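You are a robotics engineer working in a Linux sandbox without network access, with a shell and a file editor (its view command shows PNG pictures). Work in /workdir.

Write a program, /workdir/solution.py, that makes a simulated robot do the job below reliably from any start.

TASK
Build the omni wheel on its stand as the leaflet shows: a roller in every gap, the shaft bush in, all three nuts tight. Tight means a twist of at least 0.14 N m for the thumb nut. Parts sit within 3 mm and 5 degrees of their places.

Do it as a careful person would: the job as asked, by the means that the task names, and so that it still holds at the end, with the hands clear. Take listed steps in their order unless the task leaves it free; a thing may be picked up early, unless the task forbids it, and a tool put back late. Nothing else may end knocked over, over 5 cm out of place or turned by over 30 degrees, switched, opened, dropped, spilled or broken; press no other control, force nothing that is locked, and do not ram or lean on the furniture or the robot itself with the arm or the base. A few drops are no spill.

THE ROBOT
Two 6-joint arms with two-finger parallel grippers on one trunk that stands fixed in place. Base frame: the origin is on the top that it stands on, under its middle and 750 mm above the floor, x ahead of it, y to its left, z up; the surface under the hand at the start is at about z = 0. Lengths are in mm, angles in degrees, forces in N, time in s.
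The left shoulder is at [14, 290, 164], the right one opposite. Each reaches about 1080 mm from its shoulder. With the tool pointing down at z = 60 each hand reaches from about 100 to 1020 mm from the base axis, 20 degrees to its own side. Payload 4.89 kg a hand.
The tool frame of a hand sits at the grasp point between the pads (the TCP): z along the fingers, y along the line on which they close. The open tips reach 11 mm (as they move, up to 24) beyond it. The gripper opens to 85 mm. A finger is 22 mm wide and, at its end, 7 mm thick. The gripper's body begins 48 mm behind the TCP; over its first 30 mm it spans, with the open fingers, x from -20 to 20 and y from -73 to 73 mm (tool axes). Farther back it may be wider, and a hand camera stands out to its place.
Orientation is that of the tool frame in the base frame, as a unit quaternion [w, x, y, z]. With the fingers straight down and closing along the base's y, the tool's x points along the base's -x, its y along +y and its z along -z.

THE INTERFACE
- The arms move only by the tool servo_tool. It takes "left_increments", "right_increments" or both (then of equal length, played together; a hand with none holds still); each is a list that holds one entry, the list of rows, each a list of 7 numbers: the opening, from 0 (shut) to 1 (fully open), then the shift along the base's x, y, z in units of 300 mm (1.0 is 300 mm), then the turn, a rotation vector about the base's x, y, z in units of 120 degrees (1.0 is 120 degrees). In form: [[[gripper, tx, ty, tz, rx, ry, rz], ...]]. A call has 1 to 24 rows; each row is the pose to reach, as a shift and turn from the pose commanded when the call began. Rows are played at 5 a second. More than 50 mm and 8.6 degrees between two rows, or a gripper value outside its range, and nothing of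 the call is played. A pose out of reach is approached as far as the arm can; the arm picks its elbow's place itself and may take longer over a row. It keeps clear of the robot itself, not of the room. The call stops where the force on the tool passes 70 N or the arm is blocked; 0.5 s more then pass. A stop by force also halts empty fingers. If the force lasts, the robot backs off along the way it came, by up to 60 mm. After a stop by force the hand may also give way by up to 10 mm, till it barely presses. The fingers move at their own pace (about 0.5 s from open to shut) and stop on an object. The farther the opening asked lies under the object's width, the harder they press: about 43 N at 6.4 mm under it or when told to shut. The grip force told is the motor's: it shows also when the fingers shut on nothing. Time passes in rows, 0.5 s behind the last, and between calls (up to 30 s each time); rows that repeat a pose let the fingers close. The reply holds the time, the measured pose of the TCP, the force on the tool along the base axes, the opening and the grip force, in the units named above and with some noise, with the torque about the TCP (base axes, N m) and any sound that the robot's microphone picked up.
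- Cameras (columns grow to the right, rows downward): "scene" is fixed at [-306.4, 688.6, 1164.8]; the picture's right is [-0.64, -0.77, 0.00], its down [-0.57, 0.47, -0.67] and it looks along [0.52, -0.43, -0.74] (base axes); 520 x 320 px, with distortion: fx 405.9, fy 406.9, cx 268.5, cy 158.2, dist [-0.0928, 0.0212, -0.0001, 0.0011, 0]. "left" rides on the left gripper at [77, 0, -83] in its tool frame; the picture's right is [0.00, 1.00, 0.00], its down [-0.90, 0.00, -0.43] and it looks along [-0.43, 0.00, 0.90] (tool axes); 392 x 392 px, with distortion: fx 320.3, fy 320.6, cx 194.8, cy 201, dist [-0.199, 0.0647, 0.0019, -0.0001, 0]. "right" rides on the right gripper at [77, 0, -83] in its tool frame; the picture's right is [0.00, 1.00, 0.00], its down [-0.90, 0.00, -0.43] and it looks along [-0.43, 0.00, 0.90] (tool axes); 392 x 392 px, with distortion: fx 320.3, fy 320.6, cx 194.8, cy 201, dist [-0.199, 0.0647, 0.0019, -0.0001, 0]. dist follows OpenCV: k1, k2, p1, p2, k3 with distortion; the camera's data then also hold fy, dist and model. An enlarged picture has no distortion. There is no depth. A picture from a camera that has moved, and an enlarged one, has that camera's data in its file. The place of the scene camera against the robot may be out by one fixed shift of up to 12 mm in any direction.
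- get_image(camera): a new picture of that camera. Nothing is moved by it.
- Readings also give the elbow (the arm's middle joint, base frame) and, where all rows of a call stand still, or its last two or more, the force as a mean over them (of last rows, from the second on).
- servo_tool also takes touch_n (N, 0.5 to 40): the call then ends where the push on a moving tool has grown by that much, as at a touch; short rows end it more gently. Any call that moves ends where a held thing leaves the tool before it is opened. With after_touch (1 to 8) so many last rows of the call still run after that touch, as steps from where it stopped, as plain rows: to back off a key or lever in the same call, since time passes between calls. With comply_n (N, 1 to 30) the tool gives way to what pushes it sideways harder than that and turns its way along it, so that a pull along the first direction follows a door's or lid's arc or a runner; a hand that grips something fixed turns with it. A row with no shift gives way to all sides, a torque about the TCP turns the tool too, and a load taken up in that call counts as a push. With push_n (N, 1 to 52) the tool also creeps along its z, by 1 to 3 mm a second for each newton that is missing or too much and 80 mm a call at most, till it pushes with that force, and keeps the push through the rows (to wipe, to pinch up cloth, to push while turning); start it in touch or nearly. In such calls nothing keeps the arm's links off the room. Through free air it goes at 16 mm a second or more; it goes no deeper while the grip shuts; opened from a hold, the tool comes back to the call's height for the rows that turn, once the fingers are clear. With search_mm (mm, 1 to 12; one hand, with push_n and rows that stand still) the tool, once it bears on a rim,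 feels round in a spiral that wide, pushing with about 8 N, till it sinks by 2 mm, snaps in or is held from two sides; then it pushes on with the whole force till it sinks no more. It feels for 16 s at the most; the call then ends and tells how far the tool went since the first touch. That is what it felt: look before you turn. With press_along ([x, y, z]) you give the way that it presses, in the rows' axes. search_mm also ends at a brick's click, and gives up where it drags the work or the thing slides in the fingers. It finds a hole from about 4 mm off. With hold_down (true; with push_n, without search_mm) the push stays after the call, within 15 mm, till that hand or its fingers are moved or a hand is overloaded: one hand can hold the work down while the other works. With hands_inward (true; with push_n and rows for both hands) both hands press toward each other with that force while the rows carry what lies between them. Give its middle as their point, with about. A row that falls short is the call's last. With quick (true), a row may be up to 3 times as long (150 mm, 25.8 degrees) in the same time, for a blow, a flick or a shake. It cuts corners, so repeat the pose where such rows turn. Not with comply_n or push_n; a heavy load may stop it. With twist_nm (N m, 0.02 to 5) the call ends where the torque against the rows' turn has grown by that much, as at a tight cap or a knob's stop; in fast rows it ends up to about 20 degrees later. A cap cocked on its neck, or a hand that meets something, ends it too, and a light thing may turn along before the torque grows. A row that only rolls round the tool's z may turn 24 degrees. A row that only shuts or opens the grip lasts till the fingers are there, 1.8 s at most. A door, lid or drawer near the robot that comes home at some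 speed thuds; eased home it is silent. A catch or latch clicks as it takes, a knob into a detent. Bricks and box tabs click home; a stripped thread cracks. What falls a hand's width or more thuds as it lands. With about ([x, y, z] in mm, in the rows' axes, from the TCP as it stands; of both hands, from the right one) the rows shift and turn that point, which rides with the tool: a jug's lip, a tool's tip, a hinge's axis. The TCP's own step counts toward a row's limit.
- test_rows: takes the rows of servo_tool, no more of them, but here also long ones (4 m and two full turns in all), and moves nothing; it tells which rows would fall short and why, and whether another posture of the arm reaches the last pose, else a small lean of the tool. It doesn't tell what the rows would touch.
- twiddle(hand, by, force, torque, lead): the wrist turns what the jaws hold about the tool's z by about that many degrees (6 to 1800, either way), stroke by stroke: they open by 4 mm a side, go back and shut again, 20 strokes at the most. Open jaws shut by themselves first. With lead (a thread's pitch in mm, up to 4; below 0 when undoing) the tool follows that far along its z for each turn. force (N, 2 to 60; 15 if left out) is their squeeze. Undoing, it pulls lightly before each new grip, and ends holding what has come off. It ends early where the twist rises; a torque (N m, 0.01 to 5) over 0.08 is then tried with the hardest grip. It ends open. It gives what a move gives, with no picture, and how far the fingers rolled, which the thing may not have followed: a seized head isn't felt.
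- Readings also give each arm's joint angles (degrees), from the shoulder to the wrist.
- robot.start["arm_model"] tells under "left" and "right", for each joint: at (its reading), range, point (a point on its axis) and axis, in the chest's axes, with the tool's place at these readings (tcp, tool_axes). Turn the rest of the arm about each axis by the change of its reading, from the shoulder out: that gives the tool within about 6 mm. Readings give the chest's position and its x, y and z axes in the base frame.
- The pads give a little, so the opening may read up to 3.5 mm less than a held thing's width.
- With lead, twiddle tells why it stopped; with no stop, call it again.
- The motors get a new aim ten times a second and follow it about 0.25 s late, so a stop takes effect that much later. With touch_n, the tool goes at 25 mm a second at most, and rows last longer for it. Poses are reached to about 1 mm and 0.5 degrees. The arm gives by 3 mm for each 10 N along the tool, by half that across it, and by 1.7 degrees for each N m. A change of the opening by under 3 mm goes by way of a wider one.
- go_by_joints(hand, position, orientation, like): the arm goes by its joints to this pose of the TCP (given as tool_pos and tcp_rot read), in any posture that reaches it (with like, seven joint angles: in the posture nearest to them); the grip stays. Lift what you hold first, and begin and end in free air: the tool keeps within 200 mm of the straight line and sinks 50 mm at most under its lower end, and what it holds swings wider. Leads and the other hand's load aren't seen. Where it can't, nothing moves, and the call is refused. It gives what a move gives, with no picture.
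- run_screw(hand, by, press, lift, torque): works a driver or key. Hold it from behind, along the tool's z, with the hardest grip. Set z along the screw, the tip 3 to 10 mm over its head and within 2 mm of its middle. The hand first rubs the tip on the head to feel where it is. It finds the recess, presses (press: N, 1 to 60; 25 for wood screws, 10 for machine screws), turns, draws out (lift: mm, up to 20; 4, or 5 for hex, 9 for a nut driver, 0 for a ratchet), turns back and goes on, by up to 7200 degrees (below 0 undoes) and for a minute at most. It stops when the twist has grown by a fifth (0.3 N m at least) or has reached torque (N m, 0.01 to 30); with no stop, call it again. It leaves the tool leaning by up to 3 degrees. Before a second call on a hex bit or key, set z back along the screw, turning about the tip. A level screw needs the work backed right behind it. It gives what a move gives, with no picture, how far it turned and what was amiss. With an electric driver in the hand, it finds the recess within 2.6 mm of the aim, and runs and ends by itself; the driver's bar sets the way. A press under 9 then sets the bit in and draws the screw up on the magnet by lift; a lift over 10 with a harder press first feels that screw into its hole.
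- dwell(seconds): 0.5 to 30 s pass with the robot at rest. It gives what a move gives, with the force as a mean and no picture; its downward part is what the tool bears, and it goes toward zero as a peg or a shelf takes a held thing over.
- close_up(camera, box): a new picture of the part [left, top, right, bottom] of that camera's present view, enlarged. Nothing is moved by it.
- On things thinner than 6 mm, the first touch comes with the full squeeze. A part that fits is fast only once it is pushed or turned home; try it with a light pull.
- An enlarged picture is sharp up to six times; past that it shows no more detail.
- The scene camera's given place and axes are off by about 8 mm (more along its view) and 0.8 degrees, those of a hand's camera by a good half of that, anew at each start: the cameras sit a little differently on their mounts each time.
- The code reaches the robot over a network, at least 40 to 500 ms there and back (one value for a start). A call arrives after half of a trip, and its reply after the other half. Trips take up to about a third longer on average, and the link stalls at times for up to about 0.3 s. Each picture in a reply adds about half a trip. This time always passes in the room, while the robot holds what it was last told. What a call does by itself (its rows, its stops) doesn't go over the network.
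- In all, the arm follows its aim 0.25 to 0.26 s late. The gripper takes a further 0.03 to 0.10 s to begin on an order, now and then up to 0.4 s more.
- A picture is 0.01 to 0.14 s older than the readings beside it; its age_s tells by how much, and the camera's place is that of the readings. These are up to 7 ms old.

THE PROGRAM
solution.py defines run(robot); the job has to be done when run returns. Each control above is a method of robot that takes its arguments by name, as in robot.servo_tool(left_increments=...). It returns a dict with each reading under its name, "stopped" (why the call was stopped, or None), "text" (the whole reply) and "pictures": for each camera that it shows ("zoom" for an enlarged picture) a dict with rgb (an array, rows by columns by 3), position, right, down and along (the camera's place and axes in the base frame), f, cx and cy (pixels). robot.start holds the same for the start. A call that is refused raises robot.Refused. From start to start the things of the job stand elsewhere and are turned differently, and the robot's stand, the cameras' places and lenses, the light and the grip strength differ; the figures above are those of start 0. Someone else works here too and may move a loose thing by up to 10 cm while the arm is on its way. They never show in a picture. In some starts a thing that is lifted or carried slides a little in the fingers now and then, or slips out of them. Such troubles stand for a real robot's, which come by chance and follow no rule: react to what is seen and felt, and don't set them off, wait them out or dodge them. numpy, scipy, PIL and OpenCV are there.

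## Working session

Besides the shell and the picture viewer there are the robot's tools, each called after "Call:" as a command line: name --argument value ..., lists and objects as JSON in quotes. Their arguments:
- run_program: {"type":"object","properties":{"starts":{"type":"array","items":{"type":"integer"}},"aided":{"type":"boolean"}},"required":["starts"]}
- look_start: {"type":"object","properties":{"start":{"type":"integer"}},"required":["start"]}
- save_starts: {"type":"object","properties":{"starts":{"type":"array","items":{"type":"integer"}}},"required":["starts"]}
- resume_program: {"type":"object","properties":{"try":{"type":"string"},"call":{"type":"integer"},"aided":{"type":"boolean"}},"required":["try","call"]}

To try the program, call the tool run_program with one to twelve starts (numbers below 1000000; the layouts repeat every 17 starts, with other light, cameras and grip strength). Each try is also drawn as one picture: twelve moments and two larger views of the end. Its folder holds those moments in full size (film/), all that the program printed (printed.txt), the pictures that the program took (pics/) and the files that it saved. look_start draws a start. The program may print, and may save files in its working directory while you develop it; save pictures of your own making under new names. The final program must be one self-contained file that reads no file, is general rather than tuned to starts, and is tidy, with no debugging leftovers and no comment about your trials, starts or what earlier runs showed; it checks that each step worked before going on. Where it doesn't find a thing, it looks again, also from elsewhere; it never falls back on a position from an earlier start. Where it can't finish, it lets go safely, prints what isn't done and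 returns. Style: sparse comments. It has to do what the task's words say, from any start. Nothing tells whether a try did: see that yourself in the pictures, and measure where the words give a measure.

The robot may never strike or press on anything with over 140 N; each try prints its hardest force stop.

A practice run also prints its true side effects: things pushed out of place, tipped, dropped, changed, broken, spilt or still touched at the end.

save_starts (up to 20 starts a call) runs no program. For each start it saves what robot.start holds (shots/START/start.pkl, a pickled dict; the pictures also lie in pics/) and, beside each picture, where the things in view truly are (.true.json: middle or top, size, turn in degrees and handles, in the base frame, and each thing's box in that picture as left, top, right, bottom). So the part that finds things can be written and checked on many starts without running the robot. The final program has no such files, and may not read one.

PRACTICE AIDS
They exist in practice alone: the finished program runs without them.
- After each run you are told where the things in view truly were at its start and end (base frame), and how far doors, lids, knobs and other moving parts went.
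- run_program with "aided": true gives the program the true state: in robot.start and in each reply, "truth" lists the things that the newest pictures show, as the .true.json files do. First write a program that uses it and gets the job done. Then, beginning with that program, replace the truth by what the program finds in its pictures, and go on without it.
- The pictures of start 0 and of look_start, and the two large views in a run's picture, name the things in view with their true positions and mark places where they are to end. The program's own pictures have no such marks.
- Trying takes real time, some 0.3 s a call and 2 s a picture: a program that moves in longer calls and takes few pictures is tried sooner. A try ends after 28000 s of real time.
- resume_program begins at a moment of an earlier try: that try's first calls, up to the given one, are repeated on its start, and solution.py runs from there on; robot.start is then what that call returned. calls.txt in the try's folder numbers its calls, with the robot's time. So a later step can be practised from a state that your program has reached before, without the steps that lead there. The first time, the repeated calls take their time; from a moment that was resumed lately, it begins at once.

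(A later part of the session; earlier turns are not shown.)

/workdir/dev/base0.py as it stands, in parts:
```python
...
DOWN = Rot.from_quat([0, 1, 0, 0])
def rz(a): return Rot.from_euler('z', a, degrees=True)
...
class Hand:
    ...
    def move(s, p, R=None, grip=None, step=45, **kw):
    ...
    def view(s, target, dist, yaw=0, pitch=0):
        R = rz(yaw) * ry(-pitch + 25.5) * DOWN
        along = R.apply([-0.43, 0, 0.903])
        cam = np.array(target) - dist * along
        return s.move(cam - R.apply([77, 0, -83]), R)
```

Call:
run_program --starts '[0]' --aided true

```text
start 0: the program ran to its end; ended at 26 s after 20 calls; force stops 0; side effects: none; picture: runs/003_start0/film.png
truly, at the start (base frame, mm): roller carrier middle [199.0, 302.0, 16.0], turned 50.0 degrees; rubber roller middle [400.0, -150.0, 22.0], turned -90.0 degrees; rubber roller middle [400.0, -202.0, 22.0], turned -90.0 degrees; rubber roller middle [400.0, -254.0, 22.0], turned -90.0 degrees; rubber roller middle [400.0, -306.0, 22.0], turned -90.0 degrees; rubber roller middle [400.0, -358.0, 22.0], turned -90.0 degrees; rubber roller middle [400.0, -410.0, 22.0], turned -90.0 degrees; carrier cover middle [400.0, 349.0, 13.0], turned -79.0 degrees; roller carrier middle [402.0, 169.0, 16.0], turned 166.0 degrees; rubber roller middle [315.0, -150.0, 22.0], turned -90.0 degrees; rubber roller middle [315.0, -202.0, 22.0], turned -90.0 degrees; rubber roller middle [315.0, -254.0, 22.0], turned -90.0 degrees; rubber roller middle [315.0, -306.0, 22.0], turned -90.0 degrees; rubber roller middle [315.0, -358.0, 22.0], turned -90.0 degrees; rubber roller middle [315.0, -410.0, 22.0], turned -90.0 degrees; shaft bush middle [257.0, -320.0, 39.0], turned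 -8.0 degrees
truly, at the end (base frame, mm): roller carrier middle [199.0, 302.0, 16.0], turned 50.0 degrees; rubber roller middle [400.0, -150.0, 22.0], turned -90.0 degrees; rubber roller middle [400.0, -202.0, 22.0], turned -90.0 degrees; carrier cover middle [400.0, 349.0, 13.0], turned -79.0 degrees; roller carrier middle [402.0, 169.0, 16.0], turned 166.0 degrees; rubber roller middle [315.0, -150.0, 22.0], turned -90.0 degrees; rubber roller middle [315.0, -202.0, 22.0], turned -90.0 degrees; rubber roller middle [315.0, -358.0, 22.0], turned -90.0 degrees; rubber roller middle [315.0, -410.0, 22.0], turned -90.0 degrees; carrier cover middle [439.0, -19.0, 5.0], turned -90.0 degrees; shaft bush middle [257.0, -320.0, 39.0], turned -8.0 degrees; thumb nut middle [150.0, -99.0, 8.0], turned 86.0 degrees; thumb nut middle [287.0, -477.0, 8.0], turned 80.0 degrees; hub stand middle [280.0, 0.0, 48.0], turned -90.0 degrees; wheel parts board middle [310.0, -280.0, 12.0], turned -90.0 degrees; cardboard obstacle middle [569.0, -71.0, 100.0], turned -89.0 degrees
time: 4.2
left_tool_pos: [308.8, 309.2, 336.7]
left_tcp_rot: [0.253, 0.001, 0.967, -0.002]
left_ft_force: [-0.7, -0.3, 0.0]
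left_wrist_torque: [-0.01, -0.01, -0.02]
left_width: 85.2
left_grasp_force: 0.0
left_joint angles: [-11.7, -57.7, 0.0, 131.7, 102.8, 84.0, -10.4]
left_elbow: [-291.5, 341.5, 390.2]
right_tool_pos: [555.1, -433.7, 317.9]
right_tcp_rot: [0.0, 0.001, 1.0, 0.0]
right_ft_force: [0.2, 0.1, 0.2]
right_wrist_torque: [0.01, 0.0, -0.01]
right_width: 85.3
right_grasp_force: 0.1
right_joint angles: [-17.3, -1.9, 0.0, 96.1, 94.2, 90.0, -17.3]
right_elbow: [48.6, -407.1, 588.9]
left joints allow a turn about the tool's z of: [160.0, -180.0]
chest position: [-0.1, 0.0, 163.9]
chest axes: [[1.0, 0.0, 0.0], [0.0, 1.0, 0.0], [0.0, 0.0, 1.0]] []
taken ['stopped', 'text', 'taken', 'truth', 'pictures'] ['left']
2.55 times; it has an f, cx and cy of its own ['stopped', 'text', '2.55 times; it has an f, cx and cy of its own', 'truth', 'pictures'] ['zoom']
2.74 times; it has an f, cx and cy of its own ['stopped', 'text', '2.74 times; it has an f, cx and cy of its own', 'truth', 'pictures'] ['zoom']
2.48 times; it has an f, cx and cy of its own ['stopped', 'text', '2.48 times; it has an f, cx and cy of its own', 'truth', 'pictures'] ['zoom']
2.62 times; it has an f, cx and cy of its own ['stopped', 'text', '2.62 times; it has an f, cx and cy of its own', 'truth', 'pictures'] ['zoom']
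2.82 times; it has an f, cx and cy of its own ['stopped', 'text', '2.82 times; it has an f, cx and cy of its own', 'truth', 'pictures'] ['zoom']
2.56 times; it has an f, cx and cy of its own ['stopped', 'text', '2.56 times; it has an f, cx and cy of its own', 'truth', 'pictures'] ['zoom']
taken ['stopped', 'text', 'taken', 'truth', 'pictures'] ['left']
taken ['stopped', 'text', 'taken', 'truth', 'pictures'] ['right']
taken ['stopped', 'text', 'taken', 'truth', 'pictures'] ['right']
1.88 times; it has an f, cx and cy of its own ['stopped', 'text', '1.88 times; it has an f, cx and cy of its own', 'truth', 'pictures'] ['zoom']
taken ['stopped', 'text', 'taken', 'truth', 'pictures'] ['right']
1.88 times; it has an f, cx and cy of its own ['stopped', 'text', '1.88 times; it has an f, cx and cy of its own', 'truth', 'pictures'] ['zoom']
```

```bash
cd /workdir/runs/003_start0; ls . pics; cat calls.txt | cut -c1-200; python - <<'E'
import pickle
from PIL import Image
o=pickle.load(open('out.pkl','rb'))
seen=set()
for r in o:
    for t in r['truth']:
        k=(t['name'],str(t.get('centre')))
        if k not in seen and t['name']!='rubber roller':
            seen.add(k); print(t)
ims=[list(r['pictures'].values())[0]['rgb'] for r in o]
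print([i.shape for i in ims])
print({k:v for k,v in o[1]['pictures']['zoom'].items() if k!='rgb'})
W=Image.new('RGB',(392*3,392*2))
for i in range(6): W.paste(Image.fromarray(ims[1+i]),(392*(i%3),392*(i//3)))
W.rotate(180).save('/workdir/pics/leaf.png')
W=Image.new('RGB',(392*4,392*2))
for i,k in enumerate([0,7,8,9,10,11,12]): W.paste(Image.fromarray(ims[k]).rotate(180),(392*(i%4),392*(i//4)))
W.save('/workdir/pics/a.png')
E
```

```text
.:
calls.txt
film
film.png
out.pkl
pics
printed.txt
solution.py

pics:
000_left.json
000_left.png
000_right.json
000_right.png
000_scene.json
000_scene.png
003_left.json
003_left.png
004_zoom.json
004_zoom.png
006_zoom.json
006_zoom.png
007_zoom.json
007_zoom.png
008_zoom.json
008_zoom.png
009_zoom.json
009_zoom.png
010_zoom.json
010_zoom.png
013_left.json
013_left.png
016_right.json
016_right.png
019_right.json
019_right.png
020_zoom.json
020_zoom.png
023_right.json
023_right.png
024_zoom.json
024_zoom.png
1 1.8 s servo_tool
2 4.2 s servo_tool
3 4.7 s get_image
4 5.4 s close_up
5 6.1 s close_up
6 6.9 s close_up
7 7.6 s close_up
8 8.3 s close_up
9 9.0 s close_up
10 11.8 s servo_tool
11 12.3 s get_image
12 14.6 s servo_tool
13 16.4 s servo_tool
14 17.0 s get_image
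15 19.6 s servo_tool
16 20.1 s get_image
17 20.8 s close_up
18 24.0 s servo_tool
19 24.5 s get_image
20 25.2 s close_up
{'name': 'roller carrier', 'centre': [199.0, 302.0, 16.0], 'size': [116.0, 120.0, 16.0], 'yaw': 50.0, 'tilt': 0, 'foot_top_z': [8.0, 24.0]}
{'name': 'carrier cover', 'centre': [400.0, 349.0, 13.0], 'size': [116.0, 120.0, 10.0], 'yaw': -79.0, 'tilt': 0, 'foot_top_z': [8.0, 18.0]}
{'name': 'roller carrier', 'centre': [402.0, 169.0, 16.0], 'size': [120.0, 116.0, 16.0], 'yaw': 166.0, 'tilt': 0, 'foot_top_z': [8.0, 24.0]}
{'name': 'carrier cover', 'centre': [439.0, -19.0, 5.0], 'size': [120.0, 116.0, 10.0], 'yaw': -90.0, 'tilt': 0, 'foot_top_z': [0.0, 10.0]}
[(392, 392, 3), (392, 392, 3), (392, 392, 3), (392, 392, 3), (392, 392, 3), (392, 392, 3), (392, 392, 3), (392, 392, 3), (392, 392, 3), (392, 392, 3), (392, 392, 3), (392, 392, 3), (392, 392, 3)]
{'position': array([202.2, 309.5, 371.5]), 'right': array([ 0.0032,  1.    , -0.0019]), 'down': array([ 5.809e-01, -3.000e-04,  8.139e-01]), 'along': array([ 0.8139, -0.0037, -0.5809]), 'f': 815.4, 'cx': 493.6, 'cy': 403.1, 'age_s': 0.026}
```

View /workdir/pics/leaf.png

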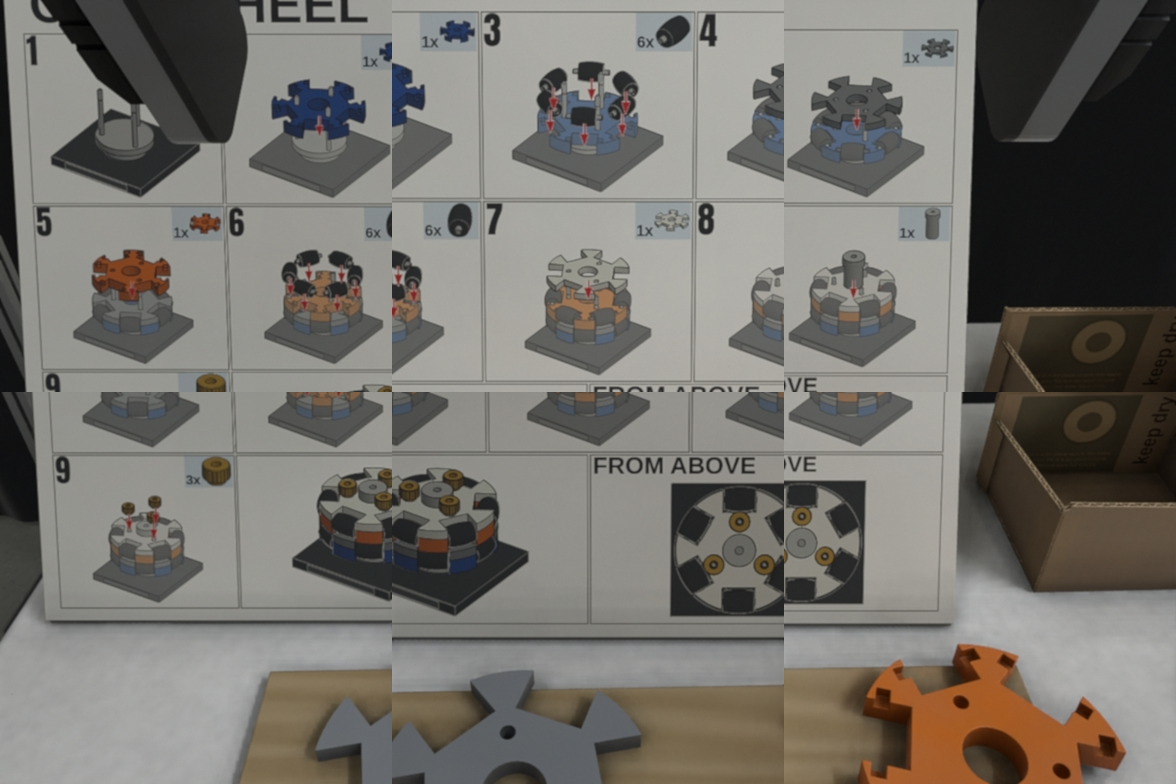

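View /workdir/pics/a.png

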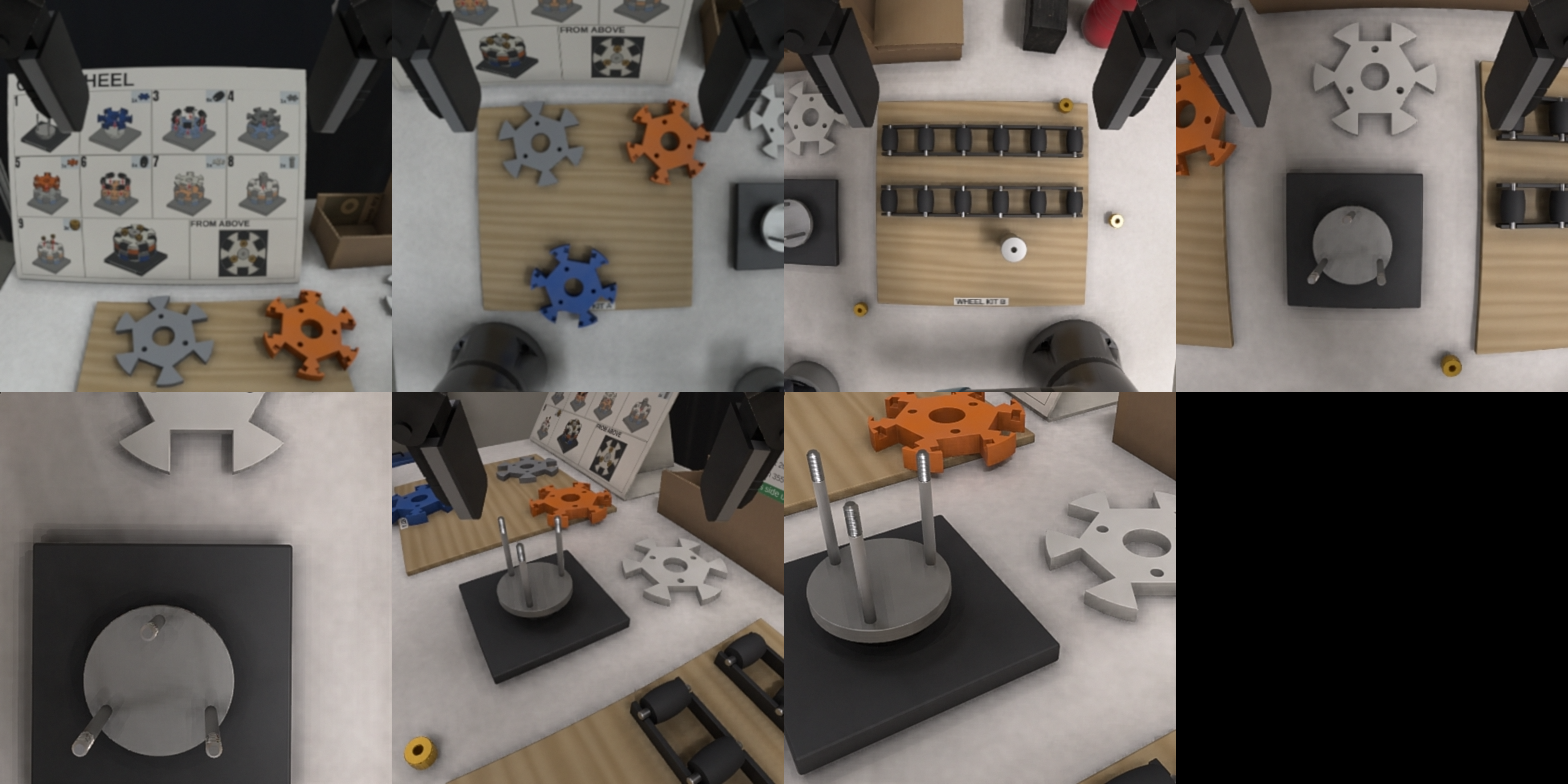

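```bash
cd /workdir/runs/003_start0; python - <<'E'
import pickle
o=pickle.load(open('out.pkl','rb'))
for i,r in enumerate(o):
    print(i,[t['name'][:8] for t in r['truth']])
for t in o[-1]['truth']: print(t)
E
cd /workdir; cat shots/0/pics/000_right.true.json | cut -c1-300; grep -l "thumb nut" shots/*/pics/*.true.json | head -30;  grep -l "hub stand" shots/*/pics/*.true.json | head; cat shots/*/pics/*.true.json | grep -o '"name": "[a-z ]*"' | sort | uniq -c
```

```text
0 ['roller c', 'rubber r', 'rubber r', 'rubber r', 'rubber r', 'rubber r', 'rubber r', 'carrier ', 'roller c', 'rubber r', 'rubber r', 'rubber r', 'rubber r', 'rubber r', 'rubber r', 'carrier ']
1 ['roller c', 'rubber r', 'rubber r', 'rubber r', 'rubber r', 'rubber r', 'rubber r', 'carrier ', 'roller c', 'rubber r', 'rubber r', 'rubber r', 'rubber r', 'rubber r', 'rubber r', 'carrier ']
2 ['roller c', 'rubber r', 'rubber r', 'rubber r', 'rubber r', 'rubber r', 'rubber r', 'carrier ', 'roller c', 'rubber r', 'rubber r', 'rubber r', 'rubber r', 'rubber r', 'rubber r', 'carrier ']
3 ['roller c', 'rubber r', 'rubber r', 'rubber r', 'rubber r', 'rubber r', 'rubber r', 'carrier ', 'roller c', 'rubber r', 'rubber r', 'rubber r', 'rubber r', 'rubber r', 'rubber r', 'carrier ']
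4 ['roller c', 'rubber r', 'rubber r', 'rubber r', 'rubber r', 'rubber r', 'rubber r', 'carrier ', 'roller c', 'rubber r', 'rubber r', 'rubber r', 'rubber r', 'rubber r', 'rubber r', 'carrier ']
5 ['roller c', 'rubber r', 'rubber r', 'rubber r', 'rubber r', 'rubber r', 'rubber r', 'carrier ', 'roller c', 'rubber r', 'rubber r', 'rubber r', 'rubber r', 'rubber r', 'rubber r', 'carrier ']
6 ['roller c', 'rubber r', 'rubber r', 'rubber r', 'rubber r', 'rubber r', 'rubber r', 'carrier ', 'roller c', 'rubber r', 'rubber r', 'rubber r', 'rubber r', 'rubber r', 'rubber r', 'carrier ']
7 ['roller c', 'rubber r', 'rubber r', 'rubber r', 'rubber r', 'rubber r', 'rubber r', 'carrier ', 'roller c', 'rubber r', 'rubber r', 'rubber r', 'rubber r', 'rubber r', 'rubber r', 'carrier ']
8 ['roller c', 'rubber r', 'rubber r', 'rubber r', 'rubber r', 'rubber r', 'rubber r', 'carrier ', 'roller c', 'rubber r', 'rubber r', 'rubber r', 'rubber r', 'rubber r', 'rubber r', 'carrier ']
9 ['roller c', 'rubber r', 'rubber r', 'rubber r', 'rubber r', 'rubber r', 'rubber r', 'carrier ', 'roller c', 'rubber r', 'rubber r', 'rubber r', 'rubber r', 'rubber r', 'rubber r', 'carrier ']
10 ['roller c', 'rubber r', 'rubber r', 'rubber r', 'rubber r', 'rubber r', 'rubber r', 'carrier ', 'roller c', 'rubber r', 'rubber r', 'rubber r', 'rubber r', 'rubber r', 'rubber r', 'carrier ']
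11 ['roller c', 'rubber r', 'rubber r', 'rubber r', 'rubber r', 'rubber r', 'rubber r', 'carrier ', 'roller c', 'rubber r', 'rubber r', 'rubber r', 'rubber r', 'rubber r', 'rubber r', 'carrier ']
12 ['roller c', 'rubber r', 'rubber r', 'rubber r', 'rubber r', 'rubber r', 'rubber r', 'carrier ', 'roller c', 'rubber r', 'rubber r', 'rubber r', 'rubber r', 'rubber r', 'rubber r', 'carrier ']
{'name': 'roller carrier', 'centre': [199.0, 302.0, 16.0], 'size': [116.0, 120.0, 16.0], 'yaw': 50.0, 'tilt': 0, 'foot_top_z': [8.0, 24.0]}
{'name': 'rubber roller', 'centre': [400.0, -150.0, 22.0], 'size': [24.0, 44.0, 24.0], 'yaw': -90.0, 'tilt': 9, 'foot_top_z': [8.0, 36.0]}
{'name': 'rubber roller', 'centre': [400.0, -202.0, 22.0], 'size': [24.0, 44.0, 24.0], 'yaw': -90.0, 'tilt': 9, 'foot_top_z': [8.0, 36.0]}
{'name': 'rubber roller', 'centre': [400.0, -254.0, 22.0], 'size': [24.0, 44.0, 24.0], 'yaw': -90.0, 'tilt': 9, 'foot_top_z': [8.0, 36.0]}
{'name': 'rubber roller', 'centre': [400.0, -306.0, 22.0], 'size': [24.0, 44.0, 24.0], 'yaw': -90.0, 'tilt': 9, 'foot_top_z': [8.0, 36.0]}
{'name': 'rubber roller', 'centre': [400.0, -358.0, 22.0], 'size': [24.0, 44.0, 24.0], 'yaw': -90.0, 'tilt': 9, 'foot_top_z': [8.0, 36.0]}
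{'name': 'rubber roller', 'centre': [400.0, -410.0, 22.0], 'size': [24.0, 44.0, 24.0], 'yaw': -90.0, 'tilt': 9, 'foot_top_z': [8.0, 36.0]}
{'name': 'carrier cover', 'centre': [400.0, 349.0, 13.0], 'size': [116.0, 120.0, 10.0], 'yaw': -79.0, 'tilt': 0, 'foot_top_z': [8.0, 18.0]}
{'name': 'roller carrier', 'centre': [402.0, 169.0, 16.0], 'size': [120.0, 116.0, 16.0], 'yaw': 166.0, 'tilt': 0, 'foot_top_z': [8.0, 24.0]}
{'name': 'rubber roller', 'centre': [315.0, -150.0, 22.0], 'size': [24.0, 44.0, 24.0], 'yaw': -90.0, 'tilt': 9, 'foot_top_z': [8.0, 36.0]}
{'name': 'rubber roller', 'centre': [315.0, -202.0, 22.0], 'size': [24.0, 44.0, 24.0], 'yaw': -90.0, 'tilt': 9, 'foot_top_z': [8.0, 36.0]}
{'name': 'rubber roller', 'centre': [315.0, -254.0, 22.0], 'size': [24.0, 44.0, 24.0], 'yaw': -90.0, 'tilt': 9, 'foot_top_z': [8.0, 36.0]}
{'name': 'rubber roller', 'centre': [315.0, -306.0, 22.0], 'size': [24.0, 44.0, 24.0], 'yaw': -90.0, 'tilt': 9, 'foot_top_z': [8.0, 36.0]}
{'name': 'rubber roller', 'centre': [315.0, -358.0, 22.0], 'size': [24.0, 44.0, 24.0], 'yaw': -90.0, 'tilt': 9, 'foot_top_z': [8.0, 36.0]}
{'name': 'rubber roller', 'centre': [315.0, -410.0, 22.0], 'size': [24.0, 44.0, 24.0], 'yaw': -90.0, 'tilt': 9, 'foot_top_z': [8.0, 36.0]}
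{'name': 'carrier cover', 'centre': [439.0, -19.0, 5.0], 'size': [120.0, 116.0, 10.0], 'yaw': -90.0, 'tilt': 0, 'foot_top_z': [0.0, 10.0]}
{"time_s": 0.0, "things": [{"name": "roller carrier", "centre": [199.0, 302.0, 16.0], "size": [116.0, 120.0, 16.0], "yaw": 50.0, "tilt": 0, "foot_top_z": [8.0, 24.0]}, {"name": "rubber roller", "centre": [400.0, -150.0, 22.0], "size": [24.0, 44.0, 24.0], "yaw": -90.0, "tilt": 9, "foot_top_z": [8.0, 
     99 "name": "carrier cover"
     99 "name": "roller carrier"
    609 "name": "rubber roller"
      9 "name": "shaft bush"
```

View /workdir/runs/003_start0/film.png

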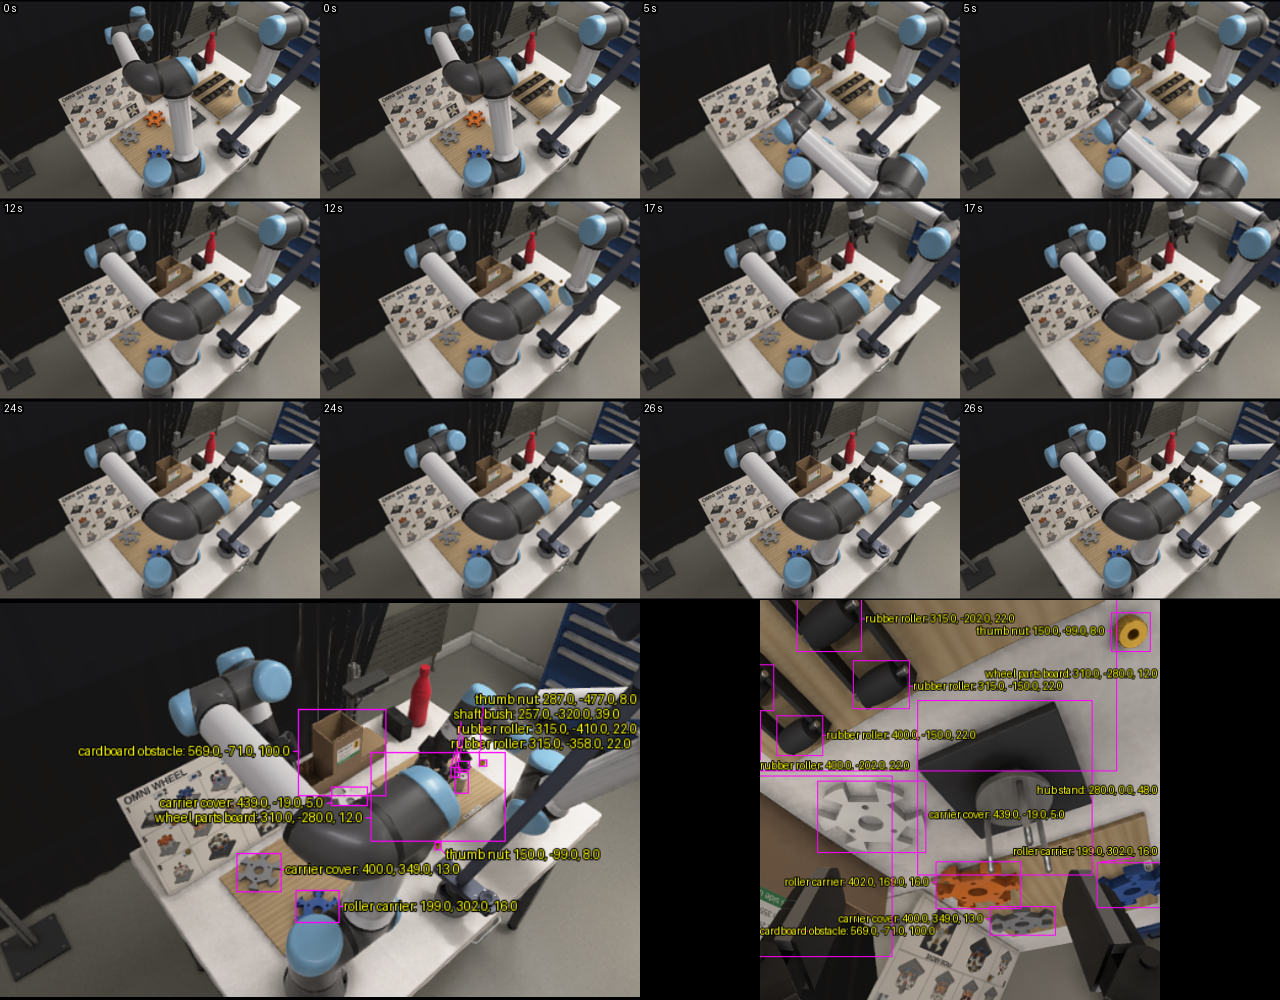

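```bash
cd /workdir; cat dev/base0.py > solution.py; cat >> solution.py <<'E'
def run(robot):
    L, R = Hand(robot, 'left'), Hand(robot, 'right')
    out = []
    def pic(h, tag, half=None):
        rep = robot.get_image(camera=h.name) if half is None else robot.close_up(camera=h.name, box=[195-half, 201-half, 195+half, 201+half])
        out.append(dict(tag=tag, hand=h.name, pic=list(rep['pictures'].values())[0], p=h.p.copy(), q=h.R.as_quat(), joints=h.rep[h.name+'_joint angles'],
                        other=(L.p.copy(), L.R.as_quat(), L.rep['left_width'])))
    L.move([450, 150, 380])
    T = [402, 169, 24]
    for d, yaw, pitch in [(300,0,0),(300,0,25),(300,-45,25),(300,-90,25),(300,-135,20),(300,-90,0),(220,-45,10),(380,-45,10),(300,45,25),(300,90,20),(300,20,45)]:
        L.view(T, d, yaw, pitch); pic(L, 'orange', int(320*70/d))
    L.view(T, 250, 0, 0); pic(L, 'orange', 45)
    L.view([400,349,18], 260, 0, 15); pic(L, 'grey', 86)
    L.view([199,302,24], 260, 0, 0); pic(L, 'blue', 86)
    L.view([439,-19,10], 260, 0, 20); pic(L, 'white', 86)
    for d, yaw, pitch in [(300,0,0),(300,-45,30),(300,-100,30)]:
        L.view([280,0,50], d, yaw, pitch); pic(L, 'stand', 100)
    L.move([330, 300, 300], DOWN)
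    R.move([400, -300, 380])
    for d, yaw, pitch in [(300,0,0),(300,0,25),(300,45,25),(300,90,25),(300,135,20),(380,90,0),(220,45,10)]:
        R.view([439,-19,10], d+60, yaw, pitch); pic(R, 'white', int(320*70/(d+60)))
    for d, yaw, pitch in [(300,0,0),(300,45,30),(300,100,30),(300,90,60)]:
        R.view([280,0,50], d, yaw, pitch); pic(R, 'stand', 100)
    R.view([280,0,80], 250, 80, 70); pic(R, 'stand', 50)
    for d, yaw, pitch in [(220,90,45),(220,90,0),(220,0,0),(220,0,50)]:
        R.view([400,-202,22], d, yaw, pitch); pic(R, 'roller', 50)
    for d, yaw, pitch in [(220,0,0),(220,90,50)]:
        R.view([257,-320,45], d, yaw, pitch); pic(R, 'bush', 70)
    for d, yaw, pitch in [(220,90,0),(220,0,0),(220,0,45)]:
        R.view([287,-477,8], d, yaw, pitch); pic(R, 'nut', 33)
    R.move([400, -300, 300], DOWN)
    R.view([330, 100, 260], 350, 90, 80)
    L.move([330, 100, 220], rz(-90)*DOWN)
    for g in (1, .9, .7, .5, .35, .24, 0):
        L.move(L.p, grip=g); L.move(L.p); pic(R, 'fingers', 90); pic(L, 'own')
    L.move([330, 100, 220], DOWN); pic(R, 'fingers', 160)
    pickle.dump(out, open('out.pkl', 'wb'))
E
```

```text
(no output)
```

Call:
run_program --starts '[0]'

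```text
start 0: the program ran to its end; ended at 168 s after 114 calls; force stops 0; side effects: none; picture: runs/004_start0/film.png
truly, at the start (base frame, mm): roller carrier middle [199.0, 302.0, 16.0], turned 50.0 degrees; rubber roller middle [400.0, -150.0, 22.0], turned -90.0 degrees; rubber roller middle [400.0, -202.0, 22.0], turned -90.0 degrees; rubber roller middle [400.0, -254.0, 22.0], turned -90.0 degrees; rubber roller middle [400.0, -306.0, 22.0], turned -90.0 degrees; rubber roller middle [400.0, -358.0, 22.0], turned -90.0 degrees; rubber roller middle [400.0, -410.0, 22.0], turned -90.0 degrees; carrier cover middle [400.0, 349.0, 13.0], turned -79.0 degrees; roller carrier middle [402.0, 169.0, 16.0], turned 166.0 degrees; rubber roller middle [315.0, -150.0, 22.0], turned -90.0 degrees; rubber roller middle [315.0, -202.0, 22.0], turned -90.0 degrees; rubber roller middle [315.0, -254.0, 22.0], turned -90.0 degrees; rubber roller middle [315.0, -306.0, 22.0], turned -90.0 degrees; rubber roller middle [315.0, -358.0, 22.0], turned -90.0 degrees; rubber roller middle [315.0, -410.0, 22.0], turned -90.0 degrees; shaft bush middle [257.0, -320.0, 39.0], turned -8.0 degrees
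truly, at the end (base frame, mm): roller carrier middle [199.0, 302.0, 16.0], turned 50.0 degrees; rubber roller middle [400.0, -150.0, 22.0], turned -90.0 degrees; rubber roller middle [400.0, -202.0, 22.0], turned -90.0 degrees; rubber roller middle [400.0, -254.0, 22.0], turned -90.0 degrees; rubber roller middle [400.0, -306.0, 22.0], turned -90.0 degrees; rubber roller middle [400.0, -358.0, 22.0], turned -90.0 degrees; rubber roller middle [400.0, -410.0, 22.0], turned -90.0 degrees; carrier cover middle [400.0, 349.0, 13.0], turned -79.0 degrees; roller carrier middle [402.0, 169.0, 16.0], turned 166.0 degrees; rubber roller middle [315.0, -150.0, 22.0], turned -90.0 degrees; rubber roller middle [315.0, -202.0, 22.0], turned -90.0 degrees; rubber roller middle [315.0, -254.0, 22.0], turned -90.0 degrees; rubber roller middle [315.0, -306.0, 22.0], turned -90.0 degrees; rubber roller middle [315.0, -358.0, 22.0], turned -90.0 degrees; rubber roller middle [315.0, -410.0, 22.0], turned -90.0 degrees; carrier cover middle [439.0, -19.0, 5.0], turned -90.0 degrees
```

```bash
cd /workdir; cp runs/004_start0/out.pkl dev/geo.pkl; cat > dev/util.py <<'E'
import numpy as np, cv2
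from PIL import Image
def montage(ims, path, cols=4, size=392, labels=None):
    rows=(len(ims)+cols-1)//cols
    W=np.zeros((rows*size,cols*size,3),np.uint8)
    for i,im in enumerate(ims):
        if im.ndim==2: im=np.dstack([im]*3)
        im=cv2.resize(np.ascontiguousarray(im),(size,size),interpolation=cv2.INTER_CUBIC if size>im.shape[0] else cv2.INTER_AREA)
        if labels is not None: cv2.putText(im,str(labels[i]),(3,14),0,.45,(0,255,0),1)
        W[(i//cols)*size:(i//cols+1)*size,(i%cols)*size:(i%cols+1)*size]=im
    Image.fromarray(W).save(path)
E
cd dev; python - <<'E'
import pickle, numpy as np
from util import *
from scipy.spatial.transform import Rotation as Rot
np.set_printoptions(precision=2,suppress=True,linewidth=200)
o=pickle.load(open('geo.pkl','rb'))
for i,r in enumerate(o):
    p=r['pic']; R=Rot.from_quat(r['q'])
    if i%3==0: print(i,r['tag'],r['hand'],R.inv().apply(p['position']-r['p']),R.inv().apply(p['along'])*100,p['f'],p['cx'],p['cy'],r['joints'])
ix=[0,10,11,12,13,14,25,28,29,30,31,32]
montage([o[i]['pic']['rgb'] for i in ix],'../pics/a.png',labels=ix)
ix=[33,34,35,36,38,39,41,47,49,51,48,53]
montage([o[i]['pic']['rgb'] for i in ix],'../pics/b.png',labels=ix)
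E
```

```text
0 orange left [ 76.25  -0.01 -82.08] [-43.18   0.14  90.2 ] 829.5 195.3 196.3 [13.2, 7.7, 0.0, 98.4, 81.0, 84.2, 11.8]
3 orange left [ 77.45   0.33 -82.32] [-43.01   0.06  90.28] 829.5 195.3 196.3 [11.2, -13.3, 0.0, 121.5, 108.3, 90.8, -79.0]
6 orange left [ 77.03   0.25 -81.96] [-43.31   0.34  90.13] 596.0 195.4 196.5 [21.9, 5.8, 0.0, 112.9, 104.2, 95.7, -22.1]
9 orange left [ 76.61  -0.16 -82.53] [-43.09  -0.09  90.24] 829.5 195.3 196.3 [19.4, -8.3, 0.0, 118.1, 111.9, 84.8, 109.6]
12 grey left [ 76.28  -0.41 -82.18] [-42.91   0.59  90.32] 707.9 195.3 196.3 [-9.8, -14.3, 0.0, 126.1, 101.7, 91.6, -9.7]
15 stand left [ 75.91   0.12 -83.43] [-42.5    0.12  90.52] 602.6 195.4 196.4 [35.6, 8.1, 0.0, 95.0, 82.2, 75.6, 33.1]
18 white right [ 77.06  -1.3  -83.1 ] [-43.     0.5   90.28] 996.7 195.2 196.2 [25.9, 21.9, 0.0, 74.0, 72.6, 79.0, 23.6]
21 white right [ 76.85  -0.25 -83.24] [-43.02  -0.24  90.27] 996.7 195.2 196.2 [25.4, 0.3, 0.0, 103.4, 103.3, 90.5, -64.8]
24 white right [ 77.04  -0.61 -82.8 ] [-43.3    0.2   90.15] 764.3 195.3 196.4 [33.7, 18.8, 0.0, 89.3, 92.7, 92.6, -11.1]
27 stand right [ 77.2   -0.15 -83.2 ] [-43.02  -0.2   90.28] 602.6 195.4 196.4 [35.8, -12.3, 0.0, 118.1, 107.7, 85.8, -64.2]
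30 roller right [ 76.27   0.47 -83.62] [-42.74  -0.31  90.4 ] 1242.6 195.2 196.1 [-8.9, -13.7, 0.0, 137.5, 120.2, 70.6, -99.4]
33 roller right [ 76.13  -0.02 -82.92] [-42.75  -0.09  90.41] 1242.6 195.2 196.1 [22.6, -18.3, 0.0, 151.2, 156.1, 99.1, 20.4]
36 nut right [ 76.74  -0.08 -83.39] [-42.89  -0.24  90.34] 1893.6 194.5 195.9 [-14.1, -35.4, 0.0, 153.0, 124.0, 114.4, -105.3]
39 fingers right [ 77.07  -0.33 -83.4 ] [-43.14   0.    90.21] 674.6 195.5 196.3 [-9.5, -33.4, 0.0, 126.3, 79.6, 36.8, -106.2]
42 own left [ 77.1    0.62 -82.6 ] [-43.01  -0.09  90.28] 320.3 194.8 201.0 [31.0, -10.2, 0.0, 118.2, 108.1, 90.0, -59.1]
45 fingers right [ 77.01  -0.33 -83.32] [-43.14   0.02  90.21] 674.6 195.5 196.3 [-9.5, -33.4, 0.0, 126.3, 79.6, 36.8, -106.2]
48 own left [ 77.1    0.38 -82.6 ] [-43.01   0.15  90.28] 320.3 194.8 201.0 [31.0, -10.2, 0.0, 118.2, 108.1, 90.0, -59.1]
51 fingers right [ 77.01  -0.33 -83.32] [-43.14   0.02  90.21] 674.6 195.5 196.3 [-9.5, -33.4, 0.0, 126.3, 79.6, 36.8, -106.2]
```

View /workdir/pics/a.png

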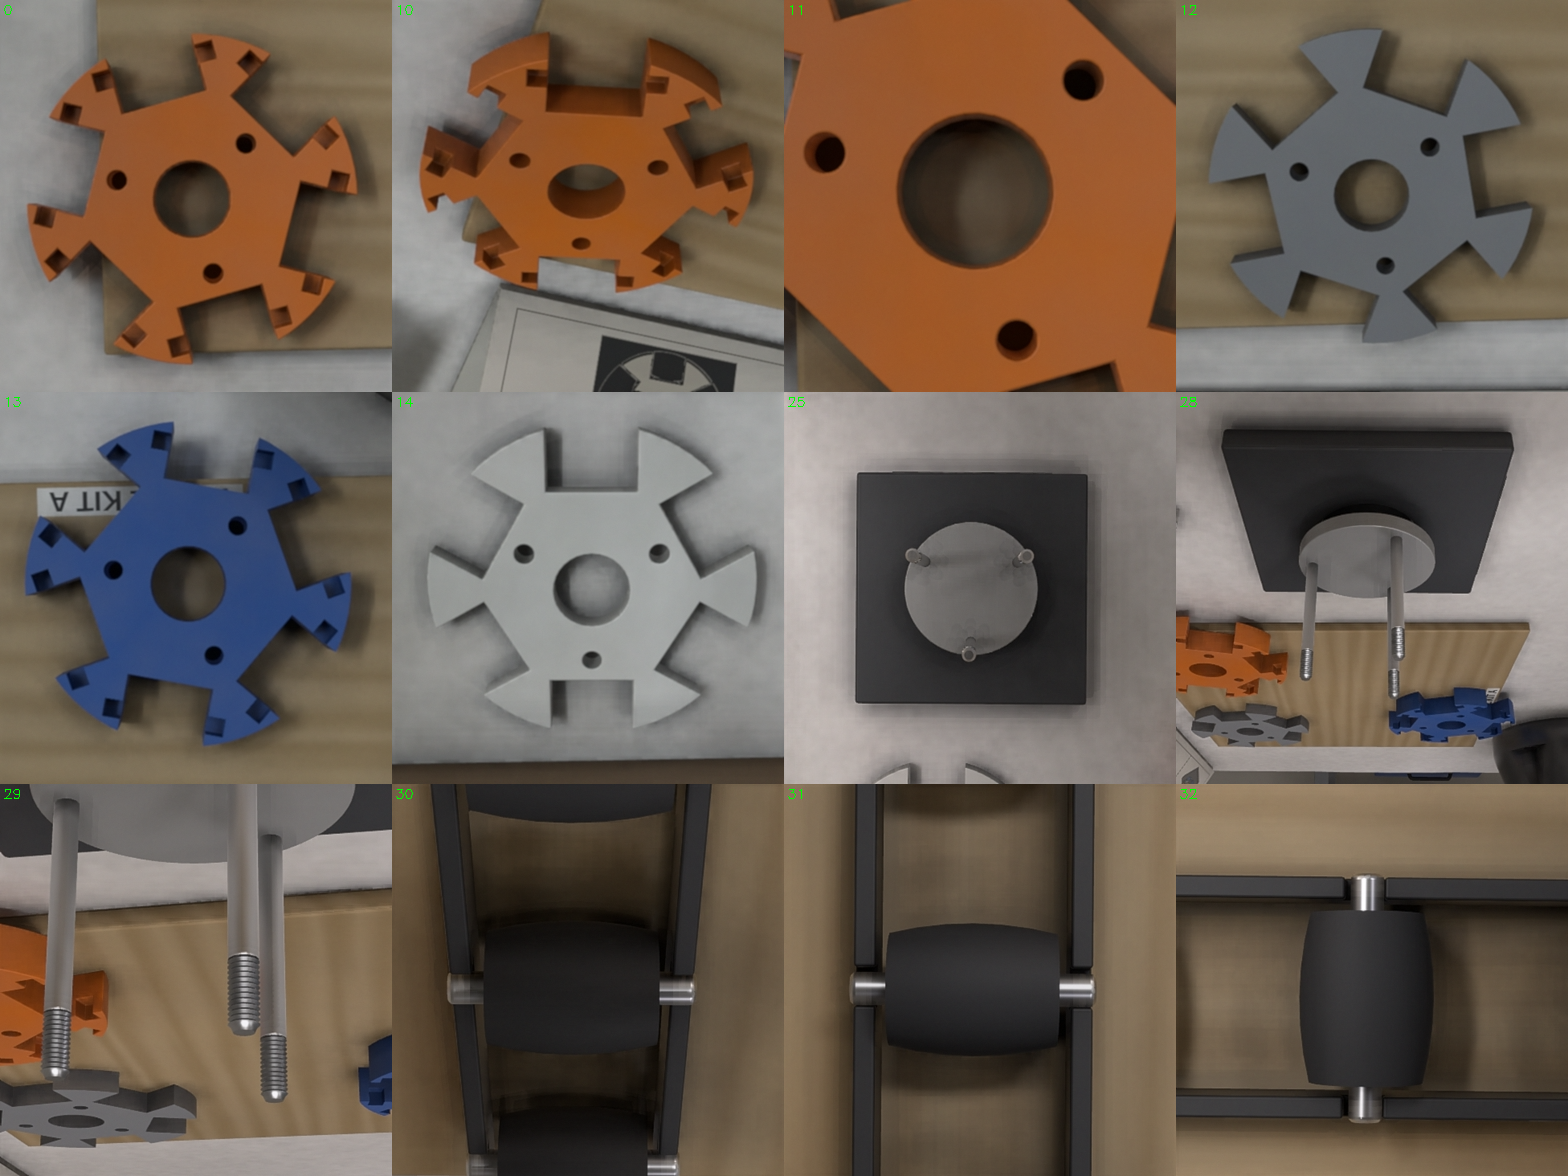

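View /workdir/pics/b.png

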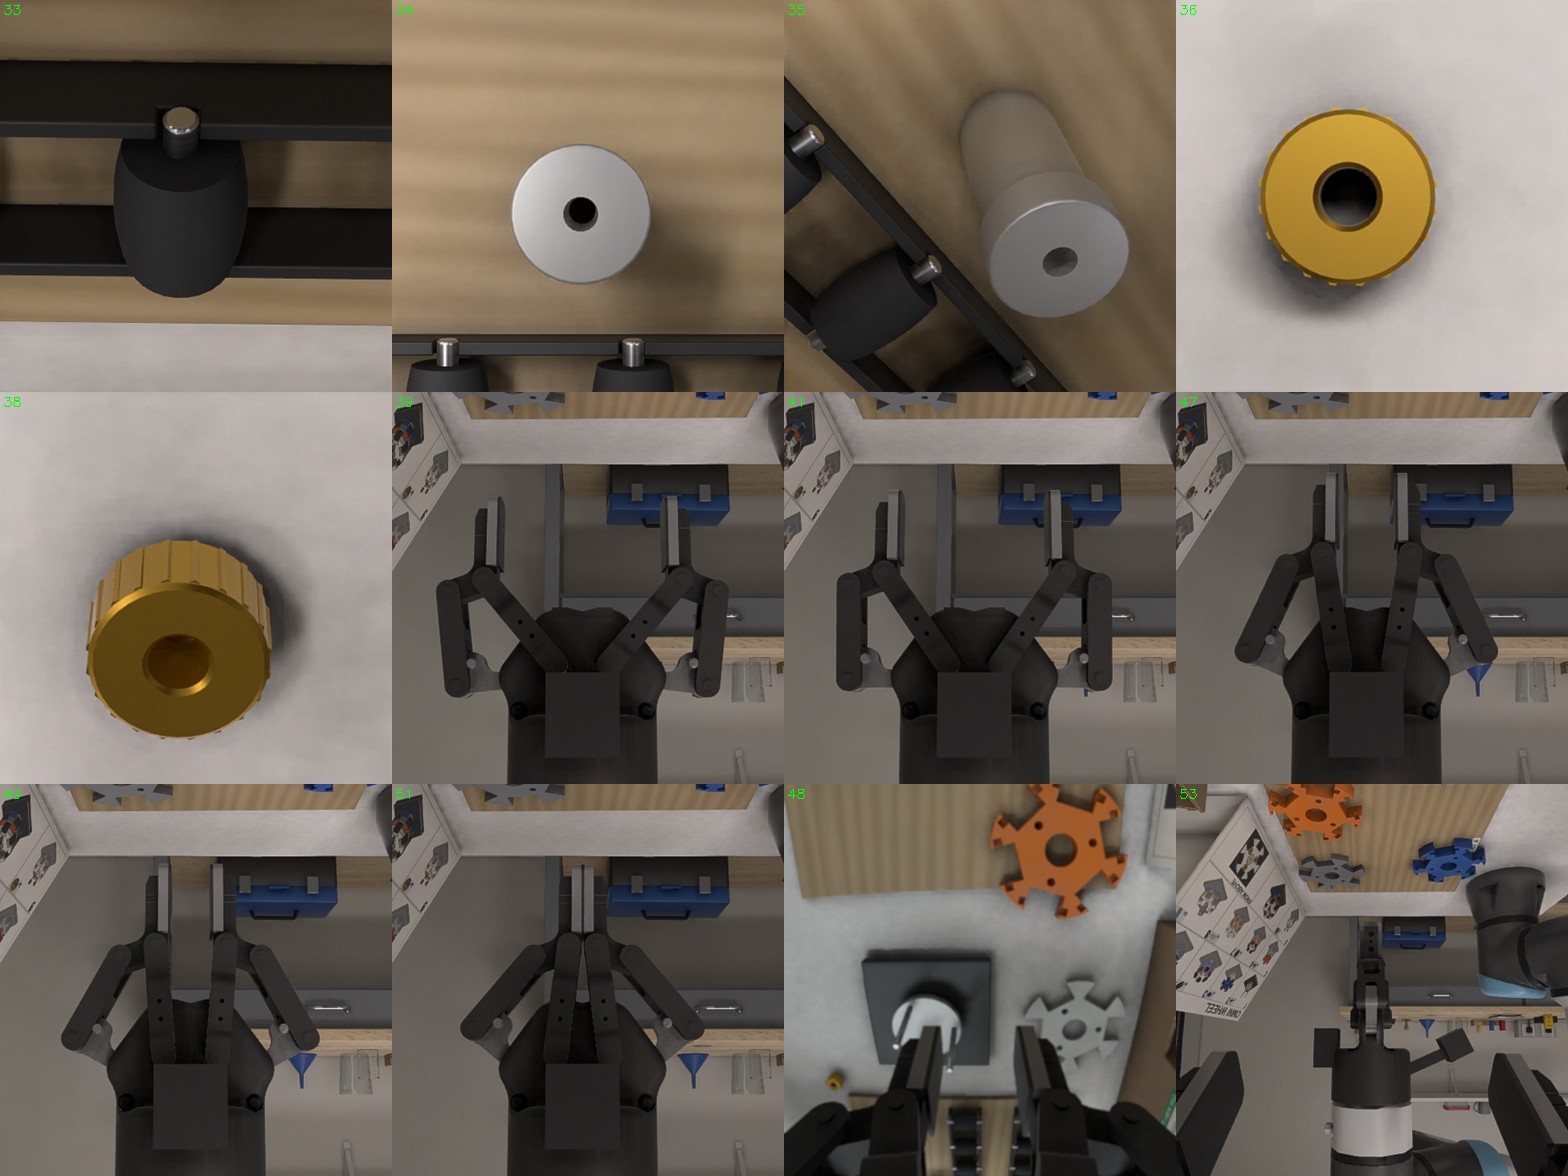

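```bash
cd /workdir; cat dev/base0.py > solution.py; cat >> solution.py <<'E'
def run(robot):
    L, R = Hand(robot, 'left'), Hand(robot, 'right')
    out = []
    def pic(h, tag):
        rep = robot.get_image(camera=h.name)
        out.append(dict(tag=tag, hand=h.name, pic=list(rep['pictures'].values())[0]))
    L.move([*L.p[:2], 350]); R.move([*R.p[:2], 350])
    for y in (20, 220, 420):
        L.view([370, y, 0], 450, 0, 0); pic(L, 'survey')
    for y in (-480, -280, -80):
        R.view([370, y, 0], 450, 0, 0); pic(R, 'survey')
    pickle.dump(out, open('out.pkl', 'wb'))
E
```

```text
(no output)
```

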